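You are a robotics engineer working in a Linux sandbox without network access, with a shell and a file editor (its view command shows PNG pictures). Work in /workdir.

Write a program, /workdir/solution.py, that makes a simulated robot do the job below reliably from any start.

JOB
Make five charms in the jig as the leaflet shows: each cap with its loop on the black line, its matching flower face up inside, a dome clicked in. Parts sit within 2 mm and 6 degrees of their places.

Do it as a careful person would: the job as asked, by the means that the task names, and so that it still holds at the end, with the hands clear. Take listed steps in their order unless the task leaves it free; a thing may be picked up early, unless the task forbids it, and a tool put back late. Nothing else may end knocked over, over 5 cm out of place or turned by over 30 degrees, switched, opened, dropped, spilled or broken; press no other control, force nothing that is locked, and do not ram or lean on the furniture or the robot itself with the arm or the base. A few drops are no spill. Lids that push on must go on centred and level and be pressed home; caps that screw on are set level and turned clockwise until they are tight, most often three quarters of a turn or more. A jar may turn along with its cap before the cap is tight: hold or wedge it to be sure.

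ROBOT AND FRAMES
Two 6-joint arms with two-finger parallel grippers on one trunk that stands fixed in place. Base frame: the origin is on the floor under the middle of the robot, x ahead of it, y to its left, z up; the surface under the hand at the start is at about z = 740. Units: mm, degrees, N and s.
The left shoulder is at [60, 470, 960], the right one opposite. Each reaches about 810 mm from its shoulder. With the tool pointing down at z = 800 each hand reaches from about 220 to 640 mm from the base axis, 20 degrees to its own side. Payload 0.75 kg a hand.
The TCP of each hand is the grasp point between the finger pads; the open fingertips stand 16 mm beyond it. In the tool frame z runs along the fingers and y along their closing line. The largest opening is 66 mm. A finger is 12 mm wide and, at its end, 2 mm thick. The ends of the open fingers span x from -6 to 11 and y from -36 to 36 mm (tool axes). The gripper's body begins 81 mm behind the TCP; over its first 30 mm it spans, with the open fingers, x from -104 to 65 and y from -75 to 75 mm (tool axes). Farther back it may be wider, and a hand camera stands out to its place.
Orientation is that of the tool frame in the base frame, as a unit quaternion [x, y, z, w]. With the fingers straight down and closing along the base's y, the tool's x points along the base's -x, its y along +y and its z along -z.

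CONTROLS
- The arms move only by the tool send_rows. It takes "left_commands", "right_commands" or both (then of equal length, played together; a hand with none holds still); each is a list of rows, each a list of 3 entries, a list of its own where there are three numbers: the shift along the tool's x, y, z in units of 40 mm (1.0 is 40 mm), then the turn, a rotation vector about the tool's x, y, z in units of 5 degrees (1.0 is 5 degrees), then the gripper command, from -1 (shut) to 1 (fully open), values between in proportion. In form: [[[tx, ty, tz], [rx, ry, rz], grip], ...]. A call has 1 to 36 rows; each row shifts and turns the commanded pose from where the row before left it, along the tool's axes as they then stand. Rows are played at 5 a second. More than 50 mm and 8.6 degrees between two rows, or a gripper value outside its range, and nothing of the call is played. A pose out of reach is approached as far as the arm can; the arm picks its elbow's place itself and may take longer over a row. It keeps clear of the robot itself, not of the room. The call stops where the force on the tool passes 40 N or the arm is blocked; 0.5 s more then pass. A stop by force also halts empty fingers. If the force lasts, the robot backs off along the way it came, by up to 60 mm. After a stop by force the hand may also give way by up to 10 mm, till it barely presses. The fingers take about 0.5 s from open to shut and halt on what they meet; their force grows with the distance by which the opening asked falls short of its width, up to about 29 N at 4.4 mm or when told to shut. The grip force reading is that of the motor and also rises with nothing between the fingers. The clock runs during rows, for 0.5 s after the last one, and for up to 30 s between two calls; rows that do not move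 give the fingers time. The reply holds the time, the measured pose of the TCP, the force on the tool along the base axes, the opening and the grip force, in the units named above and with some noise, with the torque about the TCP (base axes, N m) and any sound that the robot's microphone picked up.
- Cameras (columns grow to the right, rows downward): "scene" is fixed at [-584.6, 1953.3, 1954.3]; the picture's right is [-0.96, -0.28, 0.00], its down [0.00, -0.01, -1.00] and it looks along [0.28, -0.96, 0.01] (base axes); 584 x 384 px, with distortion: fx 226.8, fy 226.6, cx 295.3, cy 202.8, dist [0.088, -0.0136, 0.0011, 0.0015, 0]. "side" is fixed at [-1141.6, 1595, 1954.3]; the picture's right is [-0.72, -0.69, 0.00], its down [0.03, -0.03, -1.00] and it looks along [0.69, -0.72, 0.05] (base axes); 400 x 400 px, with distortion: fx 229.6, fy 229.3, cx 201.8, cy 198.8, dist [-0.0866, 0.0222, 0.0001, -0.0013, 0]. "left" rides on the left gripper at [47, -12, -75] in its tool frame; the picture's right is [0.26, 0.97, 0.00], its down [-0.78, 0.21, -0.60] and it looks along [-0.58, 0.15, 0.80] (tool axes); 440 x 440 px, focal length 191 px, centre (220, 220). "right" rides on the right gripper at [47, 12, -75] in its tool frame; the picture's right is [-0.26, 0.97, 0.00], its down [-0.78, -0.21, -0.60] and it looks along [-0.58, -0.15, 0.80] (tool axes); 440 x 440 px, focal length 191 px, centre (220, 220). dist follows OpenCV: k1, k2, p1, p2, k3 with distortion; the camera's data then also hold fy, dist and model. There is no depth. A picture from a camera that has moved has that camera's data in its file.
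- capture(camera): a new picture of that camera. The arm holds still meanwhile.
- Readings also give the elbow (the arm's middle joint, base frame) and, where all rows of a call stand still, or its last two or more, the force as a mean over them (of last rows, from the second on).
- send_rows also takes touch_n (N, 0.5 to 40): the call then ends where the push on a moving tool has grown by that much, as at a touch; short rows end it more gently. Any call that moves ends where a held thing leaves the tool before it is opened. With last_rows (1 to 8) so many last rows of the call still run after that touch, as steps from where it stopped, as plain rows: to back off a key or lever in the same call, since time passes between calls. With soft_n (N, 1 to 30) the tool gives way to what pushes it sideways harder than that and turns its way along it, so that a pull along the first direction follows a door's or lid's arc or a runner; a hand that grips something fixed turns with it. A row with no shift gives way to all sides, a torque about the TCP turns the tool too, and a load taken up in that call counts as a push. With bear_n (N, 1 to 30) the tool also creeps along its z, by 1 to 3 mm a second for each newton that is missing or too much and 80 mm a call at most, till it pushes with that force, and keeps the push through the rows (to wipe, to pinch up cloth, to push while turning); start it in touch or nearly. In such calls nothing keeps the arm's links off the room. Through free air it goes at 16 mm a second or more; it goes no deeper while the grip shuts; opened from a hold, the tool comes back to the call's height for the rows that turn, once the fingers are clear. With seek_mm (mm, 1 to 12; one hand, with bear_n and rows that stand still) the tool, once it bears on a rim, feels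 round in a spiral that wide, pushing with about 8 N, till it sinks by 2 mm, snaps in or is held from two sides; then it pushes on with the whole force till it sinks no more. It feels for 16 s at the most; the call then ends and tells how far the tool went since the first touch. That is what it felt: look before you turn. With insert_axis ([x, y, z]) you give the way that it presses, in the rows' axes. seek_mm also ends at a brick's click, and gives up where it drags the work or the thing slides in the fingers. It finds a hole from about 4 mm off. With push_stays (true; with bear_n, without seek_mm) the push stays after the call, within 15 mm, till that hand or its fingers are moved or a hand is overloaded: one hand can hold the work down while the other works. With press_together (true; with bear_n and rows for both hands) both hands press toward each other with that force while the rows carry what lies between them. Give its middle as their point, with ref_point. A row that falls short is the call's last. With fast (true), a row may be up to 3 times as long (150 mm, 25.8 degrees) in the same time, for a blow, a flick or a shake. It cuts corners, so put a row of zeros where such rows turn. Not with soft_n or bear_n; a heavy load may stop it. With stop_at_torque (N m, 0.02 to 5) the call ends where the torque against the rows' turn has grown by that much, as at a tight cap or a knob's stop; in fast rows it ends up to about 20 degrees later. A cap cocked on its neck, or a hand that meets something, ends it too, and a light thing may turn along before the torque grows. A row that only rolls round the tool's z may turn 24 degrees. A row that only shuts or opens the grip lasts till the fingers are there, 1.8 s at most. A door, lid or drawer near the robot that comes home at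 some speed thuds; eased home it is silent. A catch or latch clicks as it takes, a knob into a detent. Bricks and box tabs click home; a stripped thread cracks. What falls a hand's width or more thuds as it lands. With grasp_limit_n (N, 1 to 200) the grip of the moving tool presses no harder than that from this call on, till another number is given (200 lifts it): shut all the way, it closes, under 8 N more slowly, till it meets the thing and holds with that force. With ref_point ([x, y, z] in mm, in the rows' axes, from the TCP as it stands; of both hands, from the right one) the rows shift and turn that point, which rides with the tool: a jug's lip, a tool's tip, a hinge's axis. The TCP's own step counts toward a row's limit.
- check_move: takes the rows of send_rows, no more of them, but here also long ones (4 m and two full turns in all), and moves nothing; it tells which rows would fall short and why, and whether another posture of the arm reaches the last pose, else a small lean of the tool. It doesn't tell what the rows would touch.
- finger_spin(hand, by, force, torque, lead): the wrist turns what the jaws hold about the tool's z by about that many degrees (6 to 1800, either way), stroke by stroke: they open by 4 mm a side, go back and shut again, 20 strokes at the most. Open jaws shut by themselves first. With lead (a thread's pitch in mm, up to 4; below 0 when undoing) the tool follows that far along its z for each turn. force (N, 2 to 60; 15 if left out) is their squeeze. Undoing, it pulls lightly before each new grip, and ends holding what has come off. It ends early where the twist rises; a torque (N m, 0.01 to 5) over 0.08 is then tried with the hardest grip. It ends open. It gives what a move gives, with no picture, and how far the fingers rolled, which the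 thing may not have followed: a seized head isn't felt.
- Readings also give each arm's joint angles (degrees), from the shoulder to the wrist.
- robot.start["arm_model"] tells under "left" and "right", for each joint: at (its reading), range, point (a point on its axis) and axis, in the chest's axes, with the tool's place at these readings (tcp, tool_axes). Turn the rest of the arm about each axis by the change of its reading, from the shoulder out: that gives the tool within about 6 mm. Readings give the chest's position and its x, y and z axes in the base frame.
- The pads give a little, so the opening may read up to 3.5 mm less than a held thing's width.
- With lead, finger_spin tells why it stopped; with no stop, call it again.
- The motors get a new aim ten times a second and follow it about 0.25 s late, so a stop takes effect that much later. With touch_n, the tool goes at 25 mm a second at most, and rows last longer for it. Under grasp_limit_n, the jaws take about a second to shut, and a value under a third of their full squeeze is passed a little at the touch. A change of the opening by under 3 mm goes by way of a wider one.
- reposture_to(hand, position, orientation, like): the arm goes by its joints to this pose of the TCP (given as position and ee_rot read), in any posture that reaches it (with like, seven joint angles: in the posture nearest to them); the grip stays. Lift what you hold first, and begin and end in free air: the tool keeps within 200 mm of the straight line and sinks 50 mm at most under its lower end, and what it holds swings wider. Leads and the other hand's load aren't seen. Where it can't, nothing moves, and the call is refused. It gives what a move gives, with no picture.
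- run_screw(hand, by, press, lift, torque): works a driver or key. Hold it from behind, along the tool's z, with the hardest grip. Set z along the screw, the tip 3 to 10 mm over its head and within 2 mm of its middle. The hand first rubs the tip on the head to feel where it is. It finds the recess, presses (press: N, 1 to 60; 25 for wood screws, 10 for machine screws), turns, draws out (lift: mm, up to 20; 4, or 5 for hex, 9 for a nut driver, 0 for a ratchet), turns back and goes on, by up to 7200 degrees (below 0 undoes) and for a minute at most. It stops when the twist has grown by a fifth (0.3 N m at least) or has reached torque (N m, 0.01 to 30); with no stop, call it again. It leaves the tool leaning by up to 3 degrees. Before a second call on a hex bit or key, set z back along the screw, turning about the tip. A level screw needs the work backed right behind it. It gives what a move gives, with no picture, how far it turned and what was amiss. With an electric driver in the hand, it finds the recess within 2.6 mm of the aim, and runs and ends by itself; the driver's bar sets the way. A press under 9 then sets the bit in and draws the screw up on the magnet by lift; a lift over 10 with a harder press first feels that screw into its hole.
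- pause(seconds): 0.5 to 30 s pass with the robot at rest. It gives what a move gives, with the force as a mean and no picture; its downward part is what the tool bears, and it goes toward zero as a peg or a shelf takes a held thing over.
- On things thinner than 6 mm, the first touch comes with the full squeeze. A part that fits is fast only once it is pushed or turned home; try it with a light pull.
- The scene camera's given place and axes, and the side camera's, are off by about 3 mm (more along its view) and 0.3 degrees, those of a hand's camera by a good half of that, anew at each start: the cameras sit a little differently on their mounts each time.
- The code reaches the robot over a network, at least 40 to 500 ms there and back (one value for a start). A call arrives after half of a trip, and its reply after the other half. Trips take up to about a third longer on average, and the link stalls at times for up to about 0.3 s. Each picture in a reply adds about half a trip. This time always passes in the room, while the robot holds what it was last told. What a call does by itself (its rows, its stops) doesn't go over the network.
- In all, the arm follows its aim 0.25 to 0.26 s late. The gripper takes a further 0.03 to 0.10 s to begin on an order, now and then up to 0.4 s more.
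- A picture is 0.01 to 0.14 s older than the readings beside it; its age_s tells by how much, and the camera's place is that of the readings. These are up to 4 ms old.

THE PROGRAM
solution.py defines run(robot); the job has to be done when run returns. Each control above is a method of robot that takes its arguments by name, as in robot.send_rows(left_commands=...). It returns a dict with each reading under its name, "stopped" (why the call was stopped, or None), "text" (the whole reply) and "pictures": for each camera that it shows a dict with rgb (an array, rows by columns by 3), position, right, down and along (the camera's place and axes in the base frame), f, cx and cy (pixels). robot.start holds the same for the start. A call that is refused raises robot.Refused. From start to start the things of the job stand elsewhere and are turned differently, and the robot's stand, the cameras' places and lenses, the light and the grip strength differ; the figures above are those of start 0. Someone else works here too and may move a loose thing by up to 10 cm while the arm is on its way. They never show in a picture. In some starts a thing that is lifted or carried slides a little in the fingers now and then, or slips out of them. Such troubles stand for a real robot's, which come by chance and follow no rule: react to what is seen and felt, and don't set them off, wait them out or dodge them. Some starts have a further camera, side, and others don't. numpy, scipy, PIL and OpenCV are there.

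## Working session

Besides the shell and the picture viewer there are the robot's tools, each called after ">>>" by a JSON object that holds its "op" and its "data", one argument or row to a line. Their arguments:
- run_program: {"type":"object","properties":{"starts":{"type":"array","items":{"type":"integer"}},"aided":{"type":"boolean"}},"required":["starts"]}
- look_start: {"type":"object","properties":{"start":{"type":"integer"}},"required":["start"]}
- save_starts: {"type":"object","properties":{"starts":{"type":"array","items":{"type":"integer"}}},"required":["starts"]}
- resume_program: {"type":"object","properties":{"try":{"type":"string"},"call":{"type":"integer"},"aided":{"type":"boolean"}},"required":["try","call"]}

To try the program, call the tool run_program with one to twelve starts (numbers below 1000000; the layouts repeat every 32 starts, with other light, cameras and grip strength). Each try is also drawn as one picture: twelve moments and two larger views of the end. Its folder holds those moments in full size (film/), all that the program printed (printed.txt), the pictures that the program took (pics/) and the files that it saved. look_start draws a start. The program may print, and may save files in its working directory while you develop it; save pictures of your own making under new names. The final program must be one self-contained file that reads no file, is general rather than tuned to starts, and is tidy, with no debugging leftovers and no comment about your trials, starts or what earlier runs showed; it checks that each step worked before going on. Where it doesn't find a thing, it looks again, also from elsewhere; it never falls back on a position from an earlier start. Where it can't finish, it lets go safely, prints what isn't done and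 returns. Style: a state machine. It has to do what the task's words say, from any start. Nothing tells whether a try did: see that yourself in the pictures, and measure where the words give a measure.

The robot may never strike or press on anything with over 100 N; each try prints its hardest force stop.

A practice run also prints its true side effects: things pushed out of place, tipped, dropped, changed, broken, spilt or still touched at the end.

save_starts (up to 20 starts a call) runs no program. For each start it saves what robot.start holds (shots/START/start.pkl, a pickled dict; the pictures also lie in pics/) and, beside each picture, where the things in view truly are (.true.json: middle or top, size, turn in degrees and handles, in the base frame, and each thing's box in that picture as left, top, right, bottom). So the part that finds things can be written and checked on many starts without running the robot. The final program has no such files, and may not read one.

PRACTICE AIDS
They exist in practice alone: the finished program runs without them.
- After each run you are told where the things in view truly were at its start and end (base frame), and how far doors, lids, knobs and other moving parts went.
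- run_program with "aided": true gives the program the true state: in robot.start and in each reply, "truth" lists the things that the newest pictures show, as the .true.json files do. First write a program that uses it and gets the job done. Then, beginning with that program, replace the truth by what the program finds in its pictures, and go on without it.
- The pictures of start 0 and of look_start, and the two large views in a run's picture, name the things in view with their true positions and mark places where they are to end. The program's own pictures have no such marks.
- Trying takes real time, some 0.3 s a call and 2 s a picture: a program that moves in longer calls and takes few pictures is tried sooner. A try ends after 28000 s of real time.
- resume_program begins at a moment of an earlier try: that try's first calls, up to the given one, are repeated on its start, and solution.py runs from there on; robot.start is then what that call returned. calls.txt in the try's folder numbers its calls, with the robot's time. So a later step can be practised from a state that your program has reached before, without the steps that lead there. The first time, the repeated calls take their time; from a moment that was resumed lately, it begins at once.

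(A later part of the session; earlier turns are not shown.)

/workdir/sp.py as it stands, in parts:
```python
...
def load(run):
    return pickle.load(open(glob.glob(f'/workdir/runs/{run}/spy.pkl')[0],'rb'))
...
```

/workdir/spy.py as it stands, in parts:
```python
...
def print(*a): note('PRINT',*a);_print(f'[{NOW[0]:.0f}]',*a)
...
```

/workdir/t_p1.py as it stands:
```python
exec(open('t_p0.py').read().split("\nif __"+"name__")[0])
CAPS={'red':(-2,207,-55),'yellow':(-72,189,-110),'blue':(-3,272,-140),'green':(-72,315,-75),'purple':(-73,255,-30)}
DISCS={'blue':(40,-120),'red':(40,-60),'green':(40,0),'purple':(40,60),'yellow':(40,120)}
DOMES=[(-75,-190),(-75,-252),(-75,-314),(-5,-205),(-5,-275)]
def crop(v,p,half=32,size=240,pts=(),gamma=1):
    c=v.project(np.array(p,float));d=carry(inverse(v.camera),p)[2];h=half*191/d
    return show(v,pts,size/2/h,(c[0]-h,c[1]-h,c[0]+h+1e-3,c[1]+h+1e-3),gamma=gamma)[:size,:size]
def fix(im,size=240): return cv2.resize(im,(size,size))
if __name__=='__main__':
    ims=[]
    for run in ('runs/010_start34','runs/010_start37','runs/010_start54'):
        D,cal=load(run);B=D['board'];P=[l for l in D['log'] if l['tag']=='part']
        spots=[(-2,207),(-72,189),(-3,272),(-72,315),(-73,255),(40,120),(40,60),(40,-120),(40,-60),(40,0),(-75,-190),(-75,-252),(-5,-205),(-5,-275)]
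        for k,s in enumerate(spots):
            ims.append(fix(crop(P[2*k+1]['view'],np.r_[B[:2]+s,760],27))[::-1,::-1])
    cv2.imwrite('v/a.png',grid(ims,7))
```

```bash
cd /workdir && cat src/e_task.py
```

```text
# ---------------------------------------------------------------------------- the job

class State(Enum):
    WAKE = auto()
    CALIBRATE = auto()
    CHOOSE = auto()
    SEARCH = auto()
    APPROACH = auto()
    GRASP = auto()
    CARRY = auto()
    PLACE = auto()
    SET_DOWN = auto()
    INSPECT = auto()
    PRESS = auto()
    RECOVER = auto()
    FINISH = auto()
    DONE = auto()


@dataclass
class Charm:
    """What is known to be in one pocket."""
    cap: np.ndarray = None  # its pose in the jig's frame, once it sits right
    flower: bool = False
    dome: bool = False  # laid in
    clicked: bool = False
    reviewed: bool = False
    abandoned: bool = False

    def lacks(self, kind):
        return self.cap is None if kind is CAP else not self.flower if kind is FLOWER else not self.clicked


LEAFLET = [(0, CAP), (0, FLOWER), (0, DOME)] + [(pocket, kind) for kind in (CAP, FLOWER, DOME) for pocket in (1, 2, 3, 4)]
# Views of the jig that bring every joint into play: mm along it, distance, swing and lean.
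CALIBRATION_VIEWS = ((0, 130, 0, 20), (-50, 90, 55, 12), (0, 120, 105, 0), (40, 130, 25, 28), (-40, 70, 0, 35),
                     (-30, 100, 0, -8), (30, 60, -25, 20), (50, 90, -55, 12), (0, 120, -105, 0))
SEARCH_POINTS = [np.array([x, y, TABLE + POST_LEVEL]) for x in (540, 400, 280) for y in (230, 60, -60, -230)]
MOST_SETBACKS, MOST_STATES = 8, 900


def pocket_pose(pocket):
    return pose(None, (pocket_x(pocket), POCKET_Y, -POCKET_DEPTH))


class Job:
    def __init__(self, robot):
        self.robot, self.calibration = robot, Calibration()
        self.arms = {side: Arm(robot, side, self.calibration) for side in SIDES}
        self.arm = None  # the one in use; the other is parked
        self.calibrated = set()
        self.charms = [Charm() for _ in COLOURS]
        self.pocket, self.kind = LEAFLET[0]  # the step at hand
        self.setbacks = Counter()
        self.sightings, self.posts = [], []  # loose parts, and the places of emptied posts
        self.lost_at = None  # where the part of this step was last had
        self.part, self.grip = None, None  # the part at hand, and the tool's pose in its frame
        self.held = None  # its pose in the tool frame
        self.turn = 0.0  # how a round part is to be turned in its seat
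        self.failed_grips = []
        self.jig = None  # as last seen by the arm in use

    def run(self):
        handlers = {State.WAKE: self.wake, State.CALIBRATE: self.calibrate, State.CHOOSE: self.choose,
                    State.SEARCH: self.search, State.APPROACH: self.approach, State.GRASP: self.grasp,
                    State.CARRY: self.carry, State.PLACE: self.place, State.SET_DOWN: self.set_down,
                    State.INSPECT: self.inspect, State.PRESS: self.press, State.RECOVER: self.recover,
                    State.FINISH: self.finish}
        state, count = State.WAKE, 0
        while state is not State.DONE:
            count += 1
            try:
                state = handlers[state]()
            except (Setback, self.robot.Refused, np.linalg.LinAlgError) as setback:
                print(f"{COLOURS[self.pocket]} {self.kind.name}, {state.name.lower()}: {setback}")
                self.setbacks[self.pocket, self.kind] += 1
                state = State.DONE if state is State.FINISH else State.RECOVER
            if count > MOST_STATES and state is not State.DONE:
                state = State.FINISH
        self.report()

    def report(self):
        for pocket, kind in LEAFLET:
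            if self.charms[pocket].lacks(kind):
                print(f"Not done: the {kind.name} of the {COLOURS[pocket]} charm.")
        if not any(self.charms[pocket].lacks(kind) for pocket, kind in LEAFLET):
            print("All five charms are made.")

    # ------------------------------------------------------------------ moving and looking

    @property
    def charm(self):
        return self.charms[self.pocket]

    @property
    def safe_level(self):
        """A height at which the fingertips and what they hold pass over everything."""
        if self.jig is None:
            return JIG_TOP + 50
        return max(carry(self.jig, (x, y, 0))[2] for x in (-140, 140) for y in (-36, 36)) + (24 if self.held is not None else 32)

    @staticmethod
    def parking(side):
        return tool_with_tip(leaning(30 * MIRROR[side], 0), (300, -330 * MIRROR[side], 900))

    def use(self, side):
        if self.arm is not None and self.arm.side != side:
            self.arm.travel(self.parking(self.arm.side), self.safe_level)
            self.jig = self.calibration.jig
        self.arm = self.arms[side]

    def go(self, goal):
        self.arm.travel(goal, self.safe_level)

    def look_at(self, point, distance, swing=0.0):
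        """A view of point from the nearer arm, or from the one that holds a part."""
        if self.held is None:
            self.use(min(SIDES, key=lambda side: flat_distance(point, SHOULDER[side]) - 40 * (self.arms[side] is self.arm)))
            self.arm.grip = FULL_OPENING
        self.go(viewpoint(self.arm.side, point, distance, swing))
        return self.arm.look()

    def see_jig(self, view):
        """Takes the jig's pose from this view if it shows there."""
        if self.held is not None:
            view.hide(carry(view.tool @ self.held, np.vstack([ring(17, 0, 12), ring(17, DOME_TOP, 12)])))
        filled = {pocket for pocket, charm in enumerate(self.charms) if charm.cap is not None}
        fit = fit_jig(view, self.calibration.jig, filled)
        if fit is None or tilt_of(fit.pose) > 20 or abs(fit.pose[2, 3] - JIG_TOP) > 40:
            return False
        if self.calibration.jig is None:
            self.calibration.forget_jig(fit.pose)
        seen = inverse(view.tool) @ fit.pose
        self.calibration.learn(self.arm.side, self.arm.q, seen, fit.covariance)
        view.tool = self.arm.tool
        self.jig = view.tool @ seen
        return True

    def find_jig(self):
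        last = np.array([420.0, 0.0, JIG_TOP]) if self.jig is None else self.jig[:3, 3]
        for point in [last] + sorted(SEARCH_POINTS, key=lambda point: flat_distance(point, last)):
            if self.see_jig(self.look_at(point, 150)):
                return
        raise Setback("the jig isn't to be seen")

    def in_a_pocket(self, place, pockets=range(5)):
        return any(flat_distance(place, (self.jig @ pocket_pose(pocket))[:3, 3]) < 7 for pocket in pockets)

    def footing_of(self, part):
        """The height of the surface round a part: it sits on a post, in a pocket or flat on something."""
        if jig_distance(self.jig, [part.place])[0] < 5:
            return POCKET_DEPTH if part.kind is CAP and self.in_a_pocket(part.place) else 0.0
        return 0.0 if part.place[2] < self.post_level(part.place) - 5.5 else -POST_HEIGHT

    def post_level(self, near):
        """The height of the posts' tops, on which nearly all parts begin."""
        places = sorted(self.posts + [part.place for part in self.sightings], key=lambda place: flat_distance(place, near))
        return np.median([place[2] for place in places[:9]]) if places else TABLE + POST_LEVEL

    def note_parts(self, view, level=TABLE + POST_LEVEL):
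        """Remembers the loose parts that this view shows, and returns them."""
        filled = [pocket for pocket, charm in enumerate(self.charms) if charm.cap is not None]
        parts = [part for part in spot_parts(view, level) if part.place[2] > TABLE - 15
                 and not self.in_a_pocket(part.place, filled if part.merit > 0.22 else range(5))
                 and not (part.kind is DOME and any(flat_distance(part.place, post) < 20 for post in self.posts))]
        for part in parts:
            self.forget(part.place)
            self.sightings.append(part)
        for part in parts:
            part.footing = -POST_HEIGHT if part.kind is DOME else self.footing_of(part)
        return parts

    def forget(self, place):
        self.sightings = [other for other in self.sightings if flat_distance(other.place, place) > 22]

    def wanted(self, part):
        """Whether this is a part for the step at hand. A cap that holds its flower is spotted as a flower."""
        kind = FLOWER if self.kind is CAP and self.charm.flower else self.kind
        return part.kind is kind and (kind is DOME or part.colour == self.pocket)

    def take_up(self, part):
        """Makes a sighting the part at hand."""
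        if part.kind is not self.kind:
            part = Part(CAP, part.colour, above(part.pose, -FLOOR), part.merit, part.footing, FLOOR + FLOWER_TOP)
            part.footing = self.footing_of(part)
        self.part = part

    # ------------------------------------------------------------------ planning

    def seat(self):
        """Where the part of this step belongs, as the pose of the cap's underside."""
        cap = self.charm.cap
        return self.jig @ (pocket_pose(self.pocket) if cap is None else cap)

    def routes(self):
        table = self.post_level((0, 0)) - POST_LEVEL
        spots = [np.array([x, y, table]) for x in (265, 320) for y in (0, -50, 50, -100, 100, -150, 150)]
        spots = [spot for spot in spots if jig_distance(self.jig, [spot])[0] > 70
                 and all(flat_distance(spot, other.place) > 60 for other in self.sightings if other is not self.part)]
        return Routes(self.part, self.seat(), spots[:3])

    def plan_grip(self):
        part = self.part
        others = [other.place for other in self.sightings if flat_distance(other.place, part.place) > 22]
        others += [post - (0, 0, 7) for post in self.posts if flat_distance(post, part.place) > 12]
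        others = [place for place in others if flat_distance(place, part.place) < 70]

        def further_cost(side, tool):
            failures = sum(side == failed and norm(difference(tool, t)[3:]) < 15 for failed, t in self.failed_grips)
            return crowding(part, tool, self.jig, others) + 4 * failures

        side, self.grip = self.routes().best_grip(self.arm.side, further_cost)
        self.use(side)

    def release_pose(self, turn):
        """The tool's pose that holds the part over its seat, with the fingers just clear of the jig or the cap's rim."""
        tool = inverse(self.held)
        lowest = carry(tool, hand_points(self.kind.width + 4))[:, 2].min()
        lift = (POCKET_DEPTH + 1.5 if self.kind is CAP else RIM + 2.0) - lowest
        return self.seat() @ pose(about_z(turn), (0, 0, max(lift, 1.0))) @ tool

    # ------------------------------------------------------------------ states

    def wake(self):
        for side, arm in self.arms.items():
            arm.reposture(self.parking(side))
            arm.set_grip(FULL_OPENING)
            arm.look()
        return State.CALIBRATE

    def calibrate(self):
        """Each arm looks at the jig from many poses, which shows how it differs from its readings."""
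        if self.jig is None:
            self.find_jig()
        side = self.arm.side if self.arm.side not in self.calibrated else next(s for s in SIDES if s not in self.calibrated)
        self.use(side)
        gains, misses = [], 0
        for along, distance, swing, lean in CALIBRATION_VIEWS:
            goal = viewpoint(side, carry(self.jig, (along, 0, 0)), distance, swing, lean)
            if not np.isfinite(strain(side, goal)):
                continue
            self.go(goal)
            view = self.arm.look()
            if self.see_jig(view):
                gains.append(colour_gains(view, self.jig))
                if len(gains) > 3:
                    self.note_parts(view)
            elif (misses := misses + 1) == 2:
                self.find_jig()
                self.use(side)
        if len(gains) < 4 or self.arm.mount is None:
            raise Setback(f"the {side} camera shows too little of the jig or of its own fingers")
        gains = [gain for gain in gains if gain is not None]
        self.arm.gains = self.arm.gains * (np.median(gains, 0) if gains else 1)
        self.calibrated.add(side)
        return State.CHOOSE if len(self.calibrated) == 2 else State.CALIBRATE

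    def choose(self):
        self.part, self.lost_at, self.failed_grips = None, None, []
        for self.pocket, self.kind in LEAFLET:
            if self.charm.lacks(self.kind) and not self.charm.abandoned:
                return State.PRESS if self.kind is DOME and self.charm.dome else State.SEARCH
        for self.pocket, charm in enumerate(self.charms):
            if not charm.reviewed and not charm.abandoned:
                charm.reviewed = True
                return State.INSPECT
        return State.FINISH

    def search(self):
        """Finds the part for this step: first round where it was lost, if it was, else among those seen so far."""
        if self.lost_at is not None:
            centre, self.lost_at = np.r_[self.lost_at[:2], TABLE + POST_LEVEL], None
            for offset in np.vstack([np.zeros(3), ring(65, 0, 4)]):
                view = self.look_at(centre + offset, 70)
                self.see_jig(view)
                parts = self.note_parts(view)
                if self.kind is DOME:
                    parts = self.loose_domes(view, centre + offset)
                for part in filter(self.wanted, parts):
                    self.take_up(part)
                    return State.APPROACH
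        start = {CAP: 230, FLOWER: 0, DOME: -230}[self.kind] if not self.sightings else self.arm.tip[1]
        for point in [None] + sorted(SEARCH_POINTS, key=lambda point: 3 * abs(point[0] - 540) + abs(point[1] - start)):
            if point is not None:
                view = self.look_at(point, 100)
                self.see_jig(view)
                self.note_parts(view)
            parts = list(filter(self.wanted, self.sightings))
            if parts:
                self.take_up(min(parts, key=lambda part: flat_distance(part.place, self.seat()[:3, 3]) if part.kind is DOME
                                 else -part.merit))
                return State.APPROACH
        raise Setback("it isn't to be seen")

    def loose_domes(self, view, point):
        levels = tuple(self.post_level(point) - (POST_LEVEL, POST_HEIGHT)) + ((self.jig[2, 3],) if jig_distance(self.jig, [point])[0] < 70 else ())
        taken = self.posts + [part.place for part in self.sightings]
        return [dome for dome in spot_loose_domes(view, point, levels)
                if not self.in_a_pocket(dome.place) and all(flat_distance(dome.place, place) > 10 for place in taken)]

    def see_part(self, view):
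        """Takes the pose of the part at hand from this view; the part may have been moved meanwhile."""
        part = self.part
        seen = refit(view, part, LEVEL, 10)
        on_sight = part.kind is DOME and part.footing >= 0
        if seen is None or not on_sight and not looks_right(view, replace(part, pose=seen)):
            self.forget(part.place)
            parts = list(filter(self.wanted, self.note_parts(view)))
            if not parts:
                self.lost_at = part.place
                raise Setback("it isn't where it was seen")
            self.take_up(min(parts, key=lambda other: flat_distance(other.place, part.place)))
            part, seen = self.part, self.part.pose
        part.pose = seen
        if part.kind is not DOME and part.footing <= 0:
            part.footing = self.footing_of(part)
        if part.footing < 0:
            part.pose = pose(about_z(bearing(seen[:3, 0])), part.place)
        elif part.kind is not DOME and (tipped := refit(view, part, TIPPED, 0)) is not None and tilt_of(tipped) > 4:
            part.pose = tipped

    def approach(self):
        """Hovers over the part, looking and planning anew till the picture agrees with the plan."""
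        turn_seen, planned, height = self.kind is not CAP, None, 40.0
        for _ in range(7):
            if planned is None:
                self.plan_grip()
                planned = self.part.pose
            self.arm.grip, before = FULL_OPENING, self.part.pose
            self.go(above(before @ self.grip, height))
            view = self.arm.look()
            self.note_parts(view)
            self.see_part(view)
            if self.kind is CAP and (turned := find_loop(view, self.part.pose)) is not None:
                self.part.pose, turn_seen = turned, True
            change = difference(planned, self.part.pose)
            if not turn_seen:
                self.failed_grips.append((self.arm.side, before @ self.grip))
            if not turn_seen or norm(change[:3]) > 12 or norm(change[3:]) > 8:
                planned = None
            elif height < 25 and norm(difference(before, self.part.pose)[:3]) < 4:
                return State.GRASP
            height = 18.0 if norm(self.part.place - before[:3, 3]) < 30 else 40.0
        raise Setback("the pictures of it don't agree")

    def grasp(self):
        arm, part = self.arm, self.part
        goal = part.pose @ self.grip
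        if part.footing >= part.kind.toe - 0.5:
            goal = above(goal, -0.5 - 0.5 * len(self.failed_grips))  # so that the fingertips rest on the surface
        self.failed_grips.append((arm.side, goal))
        arm.grip = part.kind.width + SPARE
        arm.move(above(goal, 6), goal, step=8.0)
        arm.settle(goal, (0.9, 0.7), tries=8 if part.footing < 0 else 4)
        if norm(arm.tip - tip_of(goal)) > 3.5:
            raise Setback("the fingers don't get round it")
        arm.set_grip(0, grasp_limit_n=part.kind.squeeze)
        self.forget(part.place)
        self.lost_at = part.place
        if part.footing < 0 or part.place[2] > self.post_level(part.place) - 7 and jig_distance(self.jig, [part.place])[0] > 5:
            self.posts.append(part.place)
        if abs(arm.opening - part.kind.width + 0.5) > 2.5:
            arm.set_grip(part.kind.width + SPARE)
            raise Setback("the fingers missed it")
        self.held = inverse(arm.tool) @ part.pose
        self.held[1, 3] = 0.0
        self.failed_grips = []
        arm.move(above(arm.tool, 25), step=10.0)
        self.see_held(arm.look())
        return State.CARRY

    def holding(self):
        return self.held is not None and self.arm.opening > self.kind.width - 5

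    def see_held(self, view):
        """Takes the part's pose in the fingers from this view, as it may have slid there."""
        if not self.holding():
            raise Setback("it has slipped from the fingers")
        part = replace(self.part, pose=view.tool @ self.held, footing=0.0)
        firm, slid = refit(view, part, HELD, 3), None
        if self.kind is not DOME:
            slid = refit(view, part, TIPPED, 8)
        if slid is not None and (firm is None or norm(difference(firm, slid)[:3]) > 2 or norm(difference(firm, slid)[3:5]) > 6):
            firm = slid
        if firm is None:
            return
        if self.kind is CAP and (turned := find_loop(view, firm, 2)) is not None:
            firm = turned
        self.held = inverse(view.tool) @ firm

    def carry(self):
        """Brings the part over its seat, till the picture shows both where they are expected."""
        for _ in range(4):
            def cost(turn):
                tool = self.release_pose(turn)
                return strain(self.arm.side, tool) + norm(difference(self.arm.tool, tool)[3:]) / 60
            self.turn = min([0] if self.kind is CAP else HEADINGS, key=cost)
            if cost(self.turn) > 14 and self.routes().best_relay(self.arm.side, self.held)[0] + 8 < cost(self.turn):
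                return State.SET_DOWN
            if not np.isfinite(cost(self.turn)):
                raise Setback("there is no way to its place")
            goal = self.release_pose(self.turn)
            self.go(above(goal, 16))
            view = self.arm.look()
            self.see_held(view)
            if not self.see_jig(view):
                self.find_jig()
                continue
            change = difference(goal, self.release_pose(self.turn))
            if norm(change[:3]) < 7 and norm(change[3:]) < 6:
                return State.PLACE
        raise Setback("the pictures of its place don't agree")

    def place(self):
        arm, goal, middle = self.arm, self.release_pose(self.turn), self.held[:3, 3]
        arm.move(above(goal, 4), step=8.0)
        arm.settle(above(goal, 4), (1.5, 1.8), middle, tries=3)
        arm.move(goal, step=3.0)
        arm.settle(goal, (0.8 if self.kind is CAP else 0.6, 1.2), middle, 1.5 if self.kind is CAP else 5.0, tries=12)
        if not self.holding():
            raise Setback("it has slipped from the fingers")
        if flat_distance(carry(arm.tool, middle), carry(goal, middle)) > 1.3:
            raise Setback("the hand doesn't come to rest over its place")
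        arm.sounds.clear()
        self.let_go()
        self.charm.dome |= self.kind is DOME
        self.charm.clicked |= self.kind is DOME and any("snap" in sound for sound in arm.sounds)
        return State.INSPECT

    def let_go(self):
        arm = self.arm
        self.lost_at, self.held = arm.tip, None
        arm.set_grip(self.kind.width + 8)
        arm.move(above(arm.tool, 22), step=10.0)
        arm.set_grip(FULL_OPENING)

    def set_down(self):
        """Puts the part on the table, turned so that a new grip can bring it to its seat."""
        arm, (cost, spot) = self.arm, self.routes().best_relay(self.arm.side, self.held)
        if not np.isfinite(cost):
            raise Setback("there is no free spot to put it down")
        goal = spot @ inverse(self.held)
        self.go(above(goal, 10))
        arm.settle(above(goal, 10), (3.0, 2.0), tries=2)
        for height in np.arange(6.0, -18.0, -3.0):
            arm.move(above(goal, height), step=3.0)
            if arm.tip[2] - tip_of(goal)[2] > height + 3.0:
                break
        if not self.holding():
            raise Setback("it has slipped from the fingers")
        self.part = replace(self.part, pose=arm.tool @ self.held, footing=0.0)
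        self.let_go()
        return State.CHOOSE if self.charm.abandoned else State.APPROACH

    def inspect(self):
        """Looks at the pocket of this step and goes on by what is in it."""
        charm, seat = self.charm, self.seat()
        near = flat_distance(self.arm.tip, seat[:3, 3]) < 12 and self.arm.opening > FULL_OPENING - 3
        view = self.arm.look() if near else self.look_at(seat[:3, 3], 40)
        if not self.see_jig(view) or norm(self.seat()[:3, 3] - seat[:3, 3]) > 25:
            self.find_jig()
            view = self.look_at(self.seat()[:3, 3], 40)
            self.see_jig(view)
        place = self.jig @ pocket_pose(self.pocket)
        flower = charm.flower or shows_flower(view, self.seat() @ pose(None, (0, 0, FLOOR)), self.pocket)
        cap = Part(CAP, self.pocket, self.seat(), 1.0, POCKET_DEPTH, FLOOR + FLOWER_TOP * flower)
        cap.pose = seated_cap(view, cap)
        charm.cap = None
        if cap.pose is None or norm(difference(place, cap.pose)[:2]) > 2.2:
            self.kind, self.lost_at = CAP, place[:3, 3]
            raise Setback("it isn't in its pocket")
        if abs(difference(place, cap.pose)[5]) > 3.5 and charm.dome == charm.clicked:
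            self.kind, self.part = CAP, cap
            self.setbacks[self.pocket, CAP] += 1
            print(f"{COLOURS[self.pocket]} cap: its loop is {difference(place, cap.pose)[5]:.0f} degrees off the line")
            return State.APPROACH if self.setbacks[self.pocket, CAP] <= MOST_SETBACKS else State.RECOVER
        charm.cap, charm.flower = pose(None, carry(inverse(self.jig), cap.place)), bool(flower)
        charm.cap[2, 3] = -POCKET_DEPTH
        if self.kind is FLOWER and not flower:
            self.lost_at = place[:3, 3]
            return State.SEARCH
        return State.CHOOSE

    def press(self):
        """Presses the dome's top with the shut fingertips till it clicks."""
        seat, top = self.seat(), DOME.seat + DOME_TOP
        options = [(side, seat @ grip_on(top + 0.3, top, heading, lean), lean)
                   for side in SIDES for lean in LEANS for heading in HEADINGS]
        side, goal, _ = min(options, key=lambda o: strain(*o[:2]) + abs(o[2]) / 2 + 4 * (o[0] != self.arm.side)
                            + norm(difference(self.arm.tool, o[1])[3:]) / 60)
        self.use(side)
        arm, grip = self.arm, inverse(seat) @ goal
        if flat_distance(arm.tip, seat[:3, 3]) > 12 or norm(difference(arm.tool, goal)[3:]) > 10:
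            self.go(above(goal, 18))
            if not self.see_jig(arm.look()) or norm(self.seat()[:3, 3] - seat[:3, 3]) > 10:
                return State.INSPECT
        seat = self.seat()
        goal, point = seat @ grip, carry(inverse(grip), (0, 0, top))
        arm.sounds.clear()
        arm.set_grip(7.0, grasp_limit_n=200)
        arm.move(above(goal, 7), above(goal, 3.5), step=8.0)
        arm.settle(above(goal, 3.5), (1.0, 1.0), point, 5.0)
        for sunk in arm.pushes(point, -seat[:3, 2], (2, 4, 6, 8, 10, 12, 15, 18, 22)):
            self.charm.clicked = any("snap" in sound for sound in arm.sounds)
            if self.charm.clicked or sunk > 7.5:
                break
        arm.move(above(arm.tool, 22), step=10.0)
        arm.set_grip(FULL_OPENING)
        if not self.charm.clicked:
            if sunk > 7.5:
                self.charm.dome, self.lost_at = False, seat[:3, 3]
            raise Setback("there is no dome in the cap" if sunk > 7.5 else "it hasn't clicked")
        return State.INSPECT

    def recover(self):
        """Gets the hand into free air after a setback, and decides how to go on."""
        given_up = self.setbacks[self.pocket, self.kind] > MOST_SETBACKS
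        if self.setbacks[self.pocket, self.kind] > MOST_SETBACKS + 3 or given_up and len(self.calibrated) < 2:
            return State.FINISH
        self.charm.abandoned |= given_up
        if self.arm is None:
            return State.WAKE
        arm = self.arm
        if self.held is not None and not self.holding():
            self.lost_at, self.held = arm.tip, None
        elif self.held is None and arm.opening > 10:
            arm.grip = min(arm.opening + 6, FULL_OPENING)
        arm.move(above(arm.tool, max(10.0, self.safe_level + 15 - arm.tip[2])), step=12.0)
        arm.reposture(within_reach(arm.side, above(arm.tool, 15), 570.0))
        if len(self.calibrated) < 2:
            return State.CALIBRATE
        if self.held is not None:
            return State.SET_DOWN if given_up else State.CARRY
        if given_up:
            return State.CHOOSE
        if self.lost_at is not None and self.in_reach_of_seat(self.lost_at) or self.kind is DOME and self.charm.dome:
            return State.INSPECT
        return State.SEARCH

    def in_reach_of_seat(self, place):
        return self.charm.cap is not None and self.kind is FLOWER and flat_distance(place, self.seat()[:3, 3]) < 40

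    def finish(self):
        if self.arm is not None:
            if self.holding():
                self.arm.move(above(self.arm.tool, TABLE + 35 - self.arm.tip[2]), step=8.0)
                self.let_go()
            self.go(self.parking(self.arm.side))
        return State.DONE


def run(robot):
    Job(robot).run()
```

```bash
cd /workdir && cat spy.py ed.py dev.py sp.py t_r.py && ls runs/019_start0 && cat runs/019_start*/printed.txt | head -120
```

```text
# ---- development log
import pickle,time as _time,traceback as _tb
np.set_printoptions(precision=2,suppress=True,linewidth=170)
SPY=[];TAG=[''];JOB=[None];NOW=[0.0]
_read0,_look0,_init0=Arm._read,Arm.look,Job.__init__
def _truth(r):
    t=r.get('truth')
    if not t: return None
    if isinstance(t,dict): t=t.get('things',t)
    try: return [(x['name'],x['centre'],x['yaw'],x.get('tilt')) for x in t if any(k in x['name'] for k in ('cap','disc','dome','jig'))]
    except Exception: return t
LAST=[None]
def _read1(a,r):
    _read0(a,r);s=a.side;NOW[0]=r['time']
    if hasattr(a,'aim'): SPY.append(dict(what='rows',tag=TAG[0],side=s,t=r['time'],real=_time.time(),aim=a.aim.copy(),q=a.q,lag={k:v.copy() for k,v in a.lag.items()},tool=a.tool,f=np.array(r[s+'_ft_force']),tq=np.array(r[s+'_ft_torque']),w=a.opening,gf=r[s+'_grasp_force'],grip=a.grip,stopped=r['stopped'],truth=_truth(r),text='\n'.join(l for l in r['text'].splitlines() if not l.startswith(('left_','right_','time','chest','head pan','right joints','left joints')))))
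def _look1(a):
    v=_look0(a);j=JOB[0];p=j.part
    SPY.append(dict(what='look',tag=TAG[0],side=a.side,t=NOW[0],real=_time.time(),q=a.q,tool=v.tool,w=a.opening,rgb=cv2.imencode('.png',(v.rgb/a.gains).round().clip(0,255).astype('u1'))[1],gains=a.gains,mount=v.mount,jig=j.jig,cal=a.calibration.state.copy(),pocket=j.pocket,kind=j.kind.name,held=j.held,part=None if p is None else p.pose,footing=None if p is None else p.footing,cap=j.charm.cap,truth=LAST[0],flower=j.charm.flower,filled=[k for k,c in enumerate(j.charms) if c.cap is not None]));return v
class _Robot:
    def __init__(s,r): s.r=r
    def __getattr__(s,k): return getattr(s.r,k)
    def capture(s,**k):
        x=s.r.capture(**k);LAST[0]=_truth(x);NOW[0]=x.get('time',NOW[0]);return x
def _init1(j,robot): JOB[0]=j;_init0(j,_Robot(robot))
Arm._read,Arm.look,Job.__init__=_read1,_look1,_init1
def note(*a): SPY.append(dict(what='note',tag=TAG[0],t=NOW[0],text=' '.join(str(x) for x in a)))
_print=print
def print(*a): note('PRINT',*a);_print(f'[{NOW[0]:.0f}]',*a)
def _wrap(name):
    f=getattr(Job,name)
    def g(j):
        TAG[0]=name;note('>',name,COLOURS[j.pocket],j.kind.name);r=f(j)
        if name=='approach' and r is State.GRASP: T=j.part.pose@j.grip;note('  ',j.arm.side,'at',j.part.place.round(0),'foot',j.part.footing,'tilt',round(tilt_of(j.part.pose)),'lean',round(np.degrees(np.arcsin(-T[2,0]))),'reach',round(norm(wrist_of(j.arm.side,T))),'q',joints_at(j.arm.side,T).round(0))
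        if name=='carry' and r is State.PLACE: T=j.release_pose(j.turn);note('   reach',round(norm(wrist_of(j.arm.side,T))),'q',joints_at(j.arm.side,T).round(0))
        return r
    setattr(Job,name,g)
for _n in 'wake calibrate choose search approach grasp carry place set_down inspect press recover finish'.split(): _wrap(_n)
_held0=Job.see_held
def _held1(j,v):
    b=j.held;_held0(j,v);note('   held',difference(b,j.held),j.arm.opening)
Job.see_held=_held1
_settle0=Arm.settle
def _settle1(a,goal,tol,point=TIP,*x,**k):
    n=len(SPY);e0=carry(a.tool,point)-carry(goal,point);r=_settle0(a,goal,tol,point,*x,**k);note('   settle',r,len(SPY)-n,e0,carry(a.tool,point)-carry(goal,point));return r
Arm.settle=_settle1
_seated0=seated_cap
def seated_cap(v,cap):
    r=_seated0(v,cap);note('   seated',None if r is None else difference(JOB[0].jig@pocket_pose(cap.colour),r));return r
_run0=run
def run(robot):
    t0=_time.time();c0=_time.process_time()
    try: _run0(robot)
    except Exception: print(_tb.format_exc()[-1200:])
    finally:
        pickle.dump(SPY,open('spy.pkl','wb'));open('notes.txt','w').write('\n'.join(f"{l['t']:6.1f} {l['text']}" for l in SPY if l['what']=='note'))
        _print('sim',NOW[0],'real',round(_time.time()-t0),'cpu',round(_time.process_time()-c0),'calls',sum(l['what']=='rows' for l in SPY),'looks',sum(l['what']=='look' for l in SPY))
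def sub(path,a,b,n=1):
    s=open(path).read();assert s.count(a)>=1,(path,a);open(path,'w').write(s.replace(a,b) if n==0 else s.replace(a,b,n))
def between(path,a,b):
    s=open(path).read();i=s.index(a);return s[i:s.index(b,i)] if b else s[i:]
def span(path,a,b,new): sub(path,between(path,a,b),new)
G,V,C,A,P,T=('src/'+n+'.py' for n in 'a_geom b_view c_parts d_arm d_plan e_task'.split())
import pickle,glob,json,sys,time
for _f in sorted(glob.glob('/workdir/src/[a-e]_*.py')): exec(compile(open(_f).read(),_f,'exec'))
np.set_printoptions(precision=2,suppress=True,linewidth=170)
def show(view,pts=(),scale=2,box=None,mask=False,gamma=1):
    img=np.clip(view.rgb,0,255).copy()
    if gamma!=1: img=255*(img/255)**gamma
    if mask: img[view.free==0]=img[view.free==0]*.6+np.array([60,0,60])
    im=cv2.resize(img.astype('u1')[...,::-1],None,fx=scale,fy=scale,interpolation=cv2.INTER_CUBIC).copy()
    for uv,col in pts:
        for u,v in np.clip(uv,-999,999): cv2.circle(im,(int((u+.5)*scale*16),int((v+.5)*scale*16)),12,col,-1,cv2.LINE_AA,4)
    if box is not None:
        w=round((box[2]-box[0])*scale);h=round((box[3]-box[1])*scale)
        im=cv2.warpAffine(im,np.float32([[1,0,-int(box[0]*scale)],[0,1,-int(box[1]*scale)]]),(w,h))
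    return im
def label(im,t): cv2.putText(im,str(t),(2,12),0,.4,(0,255,255),1);return im
def grid(ims,cols):
    ims=ims+[0*ims[0]]*(-len(ims)%cols)
    return np.vstack([np.hstack(ims[i:i+cols]) for i in range(0,len(ims),cols)])
def campose(p):
    u,_,v=np.linalg.svd(np.array([p['right'],p['down'],p['along']]).T);return pose(u@v,p['position'])
from dev import *
def load(run):
    return pickle.load(open(glob.glob(f'/workdir/runs/{run}/spy.pkl')[0],'rb'))
def view_of(l):
    rgb=cv2.imdecode(l['rgb'],1)
    return View(dict(rgb=rgb,f=l.get('f',191.0),cx=220,cy=220),l['tool'],l['mount'],l['w'],l['gains'])
def looks(L,t0=0,t1=1e9,tag=None): return [l for l in L if l['what']=='look' and t0<=l['t']<=t1 and (tag is None or l['tag']==tag)]
def rows(L,t0=0,t1=1e9,tag=None): return [l for l in L if l['what']=='rows' and t0<=l['t']<=t1 and (tag is None or l['tag']==tag)]
exec(open('dev.py').read())
L=pickle.load(open('layouts.pkl','rb'))
exec(open('t_p1.py').read().split("\nif __"+"name__")[0])
t0=time.time()
for s,(jc,yaw,tilt,B) in list(L.items())[:int(sys.argv[1])]:
    J=pose(about_z(yaw),(jc[0],jc[1],769));B=np.array(B[:2]);out=''
    spots=[np.array([x,y,TABLE]) for x in (265,320) for y in (0,-50,50,-100,100)];spots=[p for p in spots if jig_distance(J,[p])[0]>70][:2]
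    for kind in (CAP,FLOWER,DOME):
        for c,n in enumerate(COLOURS):
            G=J@pocket_pose(c)
            if kind is CAP: P=pose(about_z(CAPS[n][2]),np.r_[B+CAPS[n][:2],757])
            elif kind is FLOWER: P=pose(None,np.r_[B+DISCS[n],757])
            else: P=pose(None,np.r_[B+DOMES[2],757])
            p=Part(kind,c,P);R=Routes(p,G,spots if kind is not DOME else [])
            try: side,g=R.best_grip('left',lambda s,t:0 if kind is DOME else crowding(p,t,J,[]))
            except Setback: out+=' ------';continue
            T=P@g;d=min(strain(side,G@pose(about_z(a))@g) for a in ([0] if kind is CAP else HEADINGS));rel=d>14 and R.best_relay(side,inverse(g))[0]+8<d
            out+=f" {side[0].upper() if rel else side[0]}{round(np.degrees(np.arcsin(-T[2,0]))):2d}/{strain(side,T)+(0 if rel else d):2.0f}"
        out+='|'
    print(f'{s:2d}',out)
print(time.time()-t0)
calls.txt
film
film.png
notes.txt
pics
printed.txt
solution.py
spy.pkl
[432] yellow cap: its loop is 5 degrees off the line
[435] yellow cap, approach: it isn't where it was seen
[526] yellow cap, search: it isn't to be seen
[602] yellow cap, approach: it isn't where it was seen
[693] yellow cap, search: it isn't to be seen
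[771] yellow cap, approach: it isn't where it was seen
[863] yellow cap, approach: it isn't where it was seen
[956] yellow cap, search: it isn't to be seen
[1028] yellow cap, search: it isn't to be seen
[1070] blue cap: its loop is 4 degrees off the line
[1078] blue cap, approach: it isn't where it was seen
[1169] blue cap, search: it isn't to be seen
[1242] blue cap, search: it isn't to be seen
[1314] blue cap, search: it isn't to be seen
[1386] blue cap, search: it isn't to be seen
[1458] blue cap, search: it isn't to be seen
[1530] blue cap, search: it isn't to be seen
[1602] blue cap, search: it isn't to be seen
[1810] green cap: its loop is -4 degrees off the line
[1812] green cap, approach: it isn't where it was seen
[1825] green cap, approach: it isn't where it was seen
[1918] green cap, approach: it isn't where it was seen
[2011] green cap, approach: it isn't where it was seen
[2028] green cap, approach: it isn't where it was seen
[2045] green cap, approach: it isn't where it was seen
[2138] green cap, approach: it isn't where it was seen
[2231] green cap, approach: it isn't where it was seen
[2244] Not done: the cap of the yellow charm.
[2244] Not done: the cap of the blue charm.
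[2244] Not done: the cap of the green charm.
[2244] Not done: the flower of the yellow charm.
[2244] Not done: the flower of the blue charm.
[2244] Not done: the dome of the yellow charm.
[2244] Not done: the dome of the blue charm.
sim 2243.8 real 3533 cpu 150 calls 809 looks 370
[330] blue cap, carry: the right arm was stopped in row 12 (right hand): the held thing left the tool; the commanded pose is now the measured one
[862] blue cap: its loop is 6 degrees off the line
[867] blue cap, approach: it isn't where it was seen
[877] blue cap, approach: it isn't where it was seen
[887] blue cap, approach: it isn't where it was seen
[897] blue cap, approach: it isn't where it was seen
[908] blue cap, approach: it isn't where it was seen
[918] blue cap, approach: it isn't where it was seen
[929] blue cap, approach: it isn't where it was seen
[942] Not done: the cap of the blue charm.
sim 941.7 real 1657 cpu 34 calls 402 looks 140
[578] green flower, search: it isn't to be seen
[652] green flower, search: it isn't to be seen
[724] green flower, search: it isn't to be seen
[799] green flower, search: it isn't to be seen
[872] green flower, search: it isn't to be seen
[946] green flower, search: it isn't to be seen
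[1019] green flower, search: it isn't to be seen
[1092] green flower, search: it isn't to be seen
[1166] green flower, search: it isn't to be seen
[1239] purple flower, search: it isn't to be seen
[1313] purple flower, search: it isn't to be seen
[1386] purple flower, search: it isn't to be seen
[1460] purple flower, search: it isn't to be seen
[1534] purple flower, search: it isn't to be seen
[1607] purple flower, search: it isn't to be seen
[1680] purple flower, search: it isn't to be seen
[1752] purple flower, search: it isn't to be seen
[1825] purple flower, search: it isn't to be seen
[1940] Not done: the flower of the green charm.
[1940] Not done: the flower of the purple charm.
[1940] Not done: the dome of the green charm.
[1940] Not done: the dome of the purple charm.
sim 1940.3 real 2782 cpu 120 calls 682 looks 307
[664] yellow flower, search: it isn't to be seen
[741] yellow flower, search: it isn't to be seen
[819] yellow flower, search: it isn't to be seen
[896] yellow flower, search: it isn't to be seen
[974] yellow flower, search: it isn't to be seen
[1052] yellow flower, search: it isn't to be seen
[1129] yellow flower, search: it isn't to be seen
[1206] yellow flower, search: it isn't to be seen
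[1283] yellow flower, search: it isn't to be seen
[1436] purple flower, search: it isn't to be seen
[1514] purple flower, search: it isn't to be seen
[1592] purple flower, search: it isn't to be seen
[1670] purple flower, search: it isn't to be seen
[1746] purple flower, search: it isn't to be seen
[1824] purple flower, search: it isn't to be seen
[1901] purple flower, search: it isn't to be seen
[1978] purple flower, search: it isn't to be seen
[2055] purple flower, search: it isn't to be seen
[2168] Not done: the flower of the yellow charm.
[2168] Not done: the flower of the purple charm.
[2168] Not done: the dome of the yellow charm.
[2168] Not done: the dome of the purple charm.
sim 2167.9 real 3098 cpu 119 calls 731 looks 320
[361] blue cap, approach: it isn't where it was seen
[697] green flower, search: it isn't to be seen
[770] green flower, search: it isn't to be seen
[843] green flower, search: it isn't to be seen
[916] green flower, search: it isn't to be seen
[990] green flower, search: it isn't to be seen
[1062] green flower, search: it isn't to be seen
[1134] green flower, search: it isn't to be seen
[1207] green flower, search: it isn't to be seen
[1281] green flower, search: it isn't to be seen
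[1354] purple flower, search: it isn't to be seen
[1427] purple flower, search: it isn't to be seen
[1500] purple flower, search: it isn't to be seen
[1574] purple flower, search: it isn't to be seen
[1646] purple flower, search: it isn't to be seen
[1719] purple flower, search: it isn't to be seen
[1792] purple flower, search: it isn't to be seen
[1865] purple flower, search: it isn't to be seen
[1937] purple flower, search: it isn't to be seen
[2034] Not done: the flower of the green charm.
[2034] Not done: the flower of the purple charm.
[2034] Not done: the dome of the green charm.
[2034] Not done: the dome of the purple charm.
sim 2034.4 real 2876 cpu 119 calls 734 looks 320
[211] yellow cap: its loop is -5 degrees off the line
[217] yellow cap, approach: it isn't where it was seen
[230] yellow cap, approach: it isn't where it was seen
[240] yellow cap, approach: it isn't where it was seen
```

View /workdir/start0/pics/000_left.png

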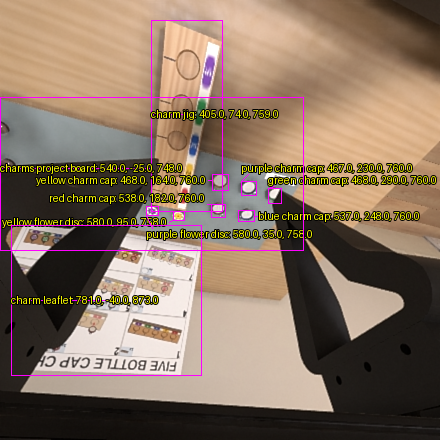

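```bash
cd /workdir && cat t_p1.py | head -20; python3 -c "
import pickle,numpy as np
L=pickle.load(open('layouts.pkl','rb'))
for s,v in L.items(): print(s,np.round(v[0]),round(v[1]),v[2],np.round(v[3]))
"; nproc; cat t_y.py t_f.py t_g.py t_j.py
```

```text
exec(open('t_p0.py').read().split("\nif __"+"name__")[0])
CAPS={'red':(-2,207,-55),'yellow':(-72,189,-110),'blue':(-3,272,-140),'green':(-72,315,-75),'purple':(-73,255,-30)}
DISCS={'blue':(40,-120),'red':(40,-60),'green':(40,0),'purple':(40,60),'yellow':(40,120)}
DOMES=[(-75,-190),(-75,-252),(-75,-314),(-5,-205),(-5,-275)]
def crop(v,p,half=32,size=240,pts=(),gamma=1):
    c=v.project(np.array(p,float));d=carry(inverse(v.camera),p)[2];h=half*191/d
    return show(v,pts,size/2/h,(c[0]-h,c[1]-h,c[0]+h+1e-3,c[1]+h+1e-3),gamma=gamma)[:size,:size]
def fix(im,size=240): return cv2.resize(im,(size,size))
if __name__=='__main__':
    ims=[]
    for run in ('runs/010_start34','runs/010_start37','runs/010_start54'):
        D,cal=load(run);B=D['board'];P=[l for l in D['log'] if l['tag']=='part']
        spots=[(-2,207),(-72,189),(-3,272),(-72,315),(-73,255),(40,120),(40,60),(40,-120),(40,-60),(40,0),(-75,-190),(-75,-252),(-5,-205),(-5,-275)]
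        for k,s in enumerate(spots):
            ims.append(fix(crop(P[2*k+1]['view'],np.r_[B[:2]+s,760],27))[::-1,::-1])
    cv2.imwrite('v/a.png',grid(ims,7))
0 [405.  74. 759.] 180 3 [540. -25. 748.]
1 [483. -25. 760.] -90 0 [540. -25. 748.]
2 [386. -42. 757.] 101 6 [540. -25. 748.]
3 [ 404. -129.  759.] 50 4 [ 540. -125.  748.]
4 [397.  -9. 759.] -157 3 [540. -25. 748.]
5 [424. -73. 758.] -41 3 [590. -75. 748.]
6 [399.   1. 759.] 178 3 [540. -25. 748.]
7 [446.  35. 759.] -175 3 [590. -25. 748.]
8 [403. -10. 759.] 41 4 [540. -25. 748.]
9 [483. -75. 760.] -90 0 [540. -75. 748.]
10 [410. -20. 759.] -131 4 [540. -25. 748.]
11 [483. -75. 760.] -90 0 [540. -75. 748.]
12 [415. -80. 757.] 152 3 [590. -25. 748.]
13 [436. -80. 760.] 76 0 [540. -75. 748.]
14 [386. -42. 758.] 43 3 [540. -75. 748.]
15 [422. -86. 758.] 31 3 [590. -75. 748.]
16 [371. -94. 756.] 79 5 [540. -75. 748.]
17 [399. -55. 759.] -131 4 [540. -25. 748.]
18 [ 418. -179.  756.] -78 5 [590. -25. 748.]
19 [422. -12. 760.] 117 0 [540. -25. 748.]
20 [427. -45. 760.] 91 0 [540. -25. 748.]
21 [372. -16. 757.] -52 3 [540. -25. 748.]
22 [377. -37. 757.] -71 4 [540. -25. 748.]
23 [410. -81. 759.] 109 6 [540. -75. 748.]
24 [441. -68. 758.] 155 3 [590. -75. 748.]
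25 [ 370. -109.  756.] -100 5 [540. -25. 748.]
26 [ 450. -127.  759.] -13 3 [590. -75. 748.]
27 [ 418. -115.  756.] -98 8 [590. -75. 748.]
28 [409. -14. 759.] 125 4 [540. -25. 748.]
29 [483. -25. 760.] -90 0 [540. -25. 748.]
30 [473. -16. 760.] 103 0 [540. -25. 748.]
31 [429. -91. 757.] 66 4 [590. -75. 748.]
2
from sp import *
import sys
pre=sys.argv[1]
for d in sorted(glob.glob(f'runs/{pre}_start*'),key=lambda s:int(s.split('start')[1])):
    L=pickle.load(open(d+'/spy.pkl','rb'))
    print('==',d)
    jy=None;state={}
    for l in L:
        if l['what']!='look' or not l['truth']: continue
        T={n:(np.array(c),y,t) for n,c,y,t in l['truth'] if 'dome' not in n}
        if 'charm jig' in T: jc,jy,_=T['charm jig']
        if jy is None: continue
        for c in COLOURS:
            k=c+' charm cap'
            if k in T and T[k][0][2]>761.5 and T[k][0][2]<778 and flat_distance(T[k][0],jc)<115 and l['tag']=='inspect' and COLOURS[l['pocket']]==c:
                f=T.get(c+' flower disc')
                fin=f is not None and flat_distance(f[0],T[k][0])<8
                state.setdefault(c,[]).append(f"{l['kind'][0]}@{l['t']:.0f}:{wrap(T[k][1]-jy):+.0f}"+(f"/t{T[k][2]}" if T[k][2] else '')+(f"[f{f[0][2]-T[k][0][2]:+.0f} t{f[2]}]" if fin else ''))
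    for c in state: print('  ',c,' '.join(state[c]))
from sp import *
import sys
L=load(sys.argv[1]);ims=[]
for l in looks(L,float(sys.argv[2]),float(sys.argv[3]))[:int(sys.argv[4]) if len(sys.argv)>4 else 8]:
    v=view_of(l);ps=spot_parts(v,757)
    pts=[(v.project(np.array([x[1]])),(0,0,255)) for x in l['truth'] or [] if 'jig' not in x[0]]+[(v.project(carry(p.pose,ring(18,0,24))),(0,255,0)) for p in ps]
    ims.append(label(show(v,pts,1,mask=True),f"{l['t']:.0f} {l['side']} {l['tag']} tip{tip_of(l['tool']).round(0)} lean {np.degrees(np.arcsin(-l['tool'][2,0])):.0f}"))
cv2.imwrite('v/a.png',grid(ims,4))
from sp import *
import sys
L=load(sys.argv[1]);t0,t1=float(sys.argv[2]),float(sys.argv[3]);ims=[]
for l in L:
    if not t0<=l['t']<=t1: continue
    if l['what']=='note': print('      #',l['text']);continue
    tip=tip_of(l['tool'])
    s=' '.join(f"{x[0][:12]} {np.array(x[1])} {x[2]} t{x[3]}" for x in l['truth'] or [] if 'jig' not in x[0] and flat_distance(x[1],tip)<35)
    if l['what']=='rows': print(f"{l['t']:.1f} {l['side'][0]} {l['tag'][:5]} tip {tip.round(1)} hd {heading_of(l['tool']):.0f} w {l['w']} f {l['f'].round(0)} {s} {' '.join(x for x in l['text'].splitlines() if 'heard' in x)}")
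    else:
        print(f"{l['t']:.1f} LOOK {s}");v=view_of(l);pts=[]
        if l['held'] is not None: pts=[(v.project(carry(l['tool']@l['held'],ring(12.7,0,24))),(255,255,0))]
        elif l['part'] is not None: pts=[(v.project(carry(l['part'],ring(12.7,0,24))),(0,255,0))]
        ims.append(label(show(v,pts,1.5,(90,20,350,280)),f"{l['t']:.0f} {l['tag']}"))
if ims: cv2.imwrite('v/a.png',grid(ims[:8],4))
from sp import *
import sys
L=load(sys.argv[1])
for l in L:
    if not float(sys.argv[2])<=l['t']<=float(sys.argv[3]): continue
    if l['what']=='note': print('    #',l['text'])
    if l['what']=='rows': print(f"{l['t']:.1f} tip {tip_of(l['tool']).round(1)} q {l['q'][:5]} aim-q {(l['aim']-l['q'])[:5]} lag+ {l['lag'][1][1:3]} lag- {l['lag'][-1][1:3]} f {l['f'].round(0)} {l['text'][50:120]}")
```

```bash
cd /workdir && python3 -c "
import pickle
s=pickle.load(open('shots/0/start.pkl','rb'))
print(s['arm_model']['left'])
"; for s in 3 7 8 21 24 5; do echo == $s; grep -v "search: it isn't\|isn't where" runs/019_start$s/printed.txt | cut -c1-200; done
```

```text
{'at': [51.81, 16.46, 0.0, 73.35, 0.01, 91.45, 51.72], 'range': [[-175.0, 175.0], [-104.0, 70.0], [0.0, 0.0], [2.0, 178.0], [-175.0, 175.0], [-105.0, 126.0], [-175.0, 175.0]], 'point': [[60.0, 470.0, -48.0], [60.0, 470.0, 0.0], [60.0, 470.0, 0.0], [147.9, 358.3, 270.8], [271.5, 201.1, 271.5], [333.4, 122.5, 271.8], [331.9, 124.3, 167.1]], 'axis': [[0.0, 0.0, -1.0], [0.7859, 0.6183, 0.0], [0.0, 0.0, 0.0], [0.7859, 0.6183, 0.0], [-0.6183, 0.7859, -0.0033], [0.7859, 0.6183, -0.0002], [0.0138, -0.0173, 0.9998]], 'slides': [False, False, False, False, False, False, False], 'tcp': [330.7, 126.0, 72.1], 'tool_axes': [[-0.9999, 0.0007, 0.013], [0.0009, 0.9999, 0.0173], [-0.013, 0.0173, -0.9998]]}
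== 3
[895] purple cap: its loop is -5 degrees off the line
[913] purple cap, grasp: the fingers don't get round it
[1216] Not done: the cap of the purple charm.
sim 1216.2 real 1918 cpu 56 calls 513 looks 198
== 7
[115] red cap: its loop is 16 degrees off the line
[328] blue cap: its loop is 4 degrees off the line
[356] blue cap: its loop is 4 degrees off the line
[535] blue cap: its loop is 5 degrees off the line
[987] purple cap: its loop is -6 degrees off the line
[1024] purple cap: its loop is 4 degrees off the line
[1205] purple cap: its loop is -4 degrees off the line
[1607] Not done: the cap of the blue charm.
[1607] Not done: the cap of the purple charm.
[1607] Not done: the flower of the blue charm.
[1607] Not done: the dome of the blue charm.
sim 1606.8 real 2787 cpu 91 calls 673 looks 271
== 8
[561] yellow cap: its loop is -8 degrees off the line
[1188] green cap: its loop is 9 degrees off the line
[1373] purple cap: its loop is -5 degrees off the line
[1947] Not done: the cap of the yellow charm.
[1947] Not done: the cap of the green charm.
[1947] Not done: the cap of the purple charm.
sim 1947.1 real 2867 cpu 116 calls 696 looks 314
== 21
[211] yellow cap: its loop is -5 degrees off the line
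[386] purple cap, set_down: the left arm was stopped in row 17 (left hand): the held thing left the tool; the commanded pose is now the measured one
[647] green cap: its loop is -4 degrees off the line
[743] Not done: the cap of the yellow charm.
[743] Not done: the cap of the green charm.
[743] Not done: the flower of the yellow charm.
[743] Not done: the dome of the yellow charm.
sim 743.2 real 1306 cpu 48 calls 351 looks 146
== 24
[919] yellow cap: its loop is -4 degrees off the line
[1307] Not done: the cap of the yellow charm.
sim 1306.6 real 2217 cpu 74 calls 588 looks 236
== 5
[962] green flower, carry: the right arm was stopped in row 14 (right hand): the held thing left the tool; the commanded pose is now the measured one
[979] green flower, grasp: the fingers don't get round it
[1014] purple flower, approach: it lies out of reach
[1017] purple flower, approach: it lies out of reach
[1019] purple flower, approach: it lies out of reach
[1022] purple flower, approach: it lies out of reach
[1024] purple flower, approach: it lies out of reach
[1027] purple flower, approach: it lies out of reach
[1029] purple flower, approach: it lies out of reach
[1032] purple flower, approach: it lies out of reach
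[1034] purple flower, approach: it lies out of reach
[1163] Not done: the flower of the purple charm.
[1163] Not done: the dome of the purple charm.
sim 1162.8 real 1867 cpu 62 calls 515 looks 189
```

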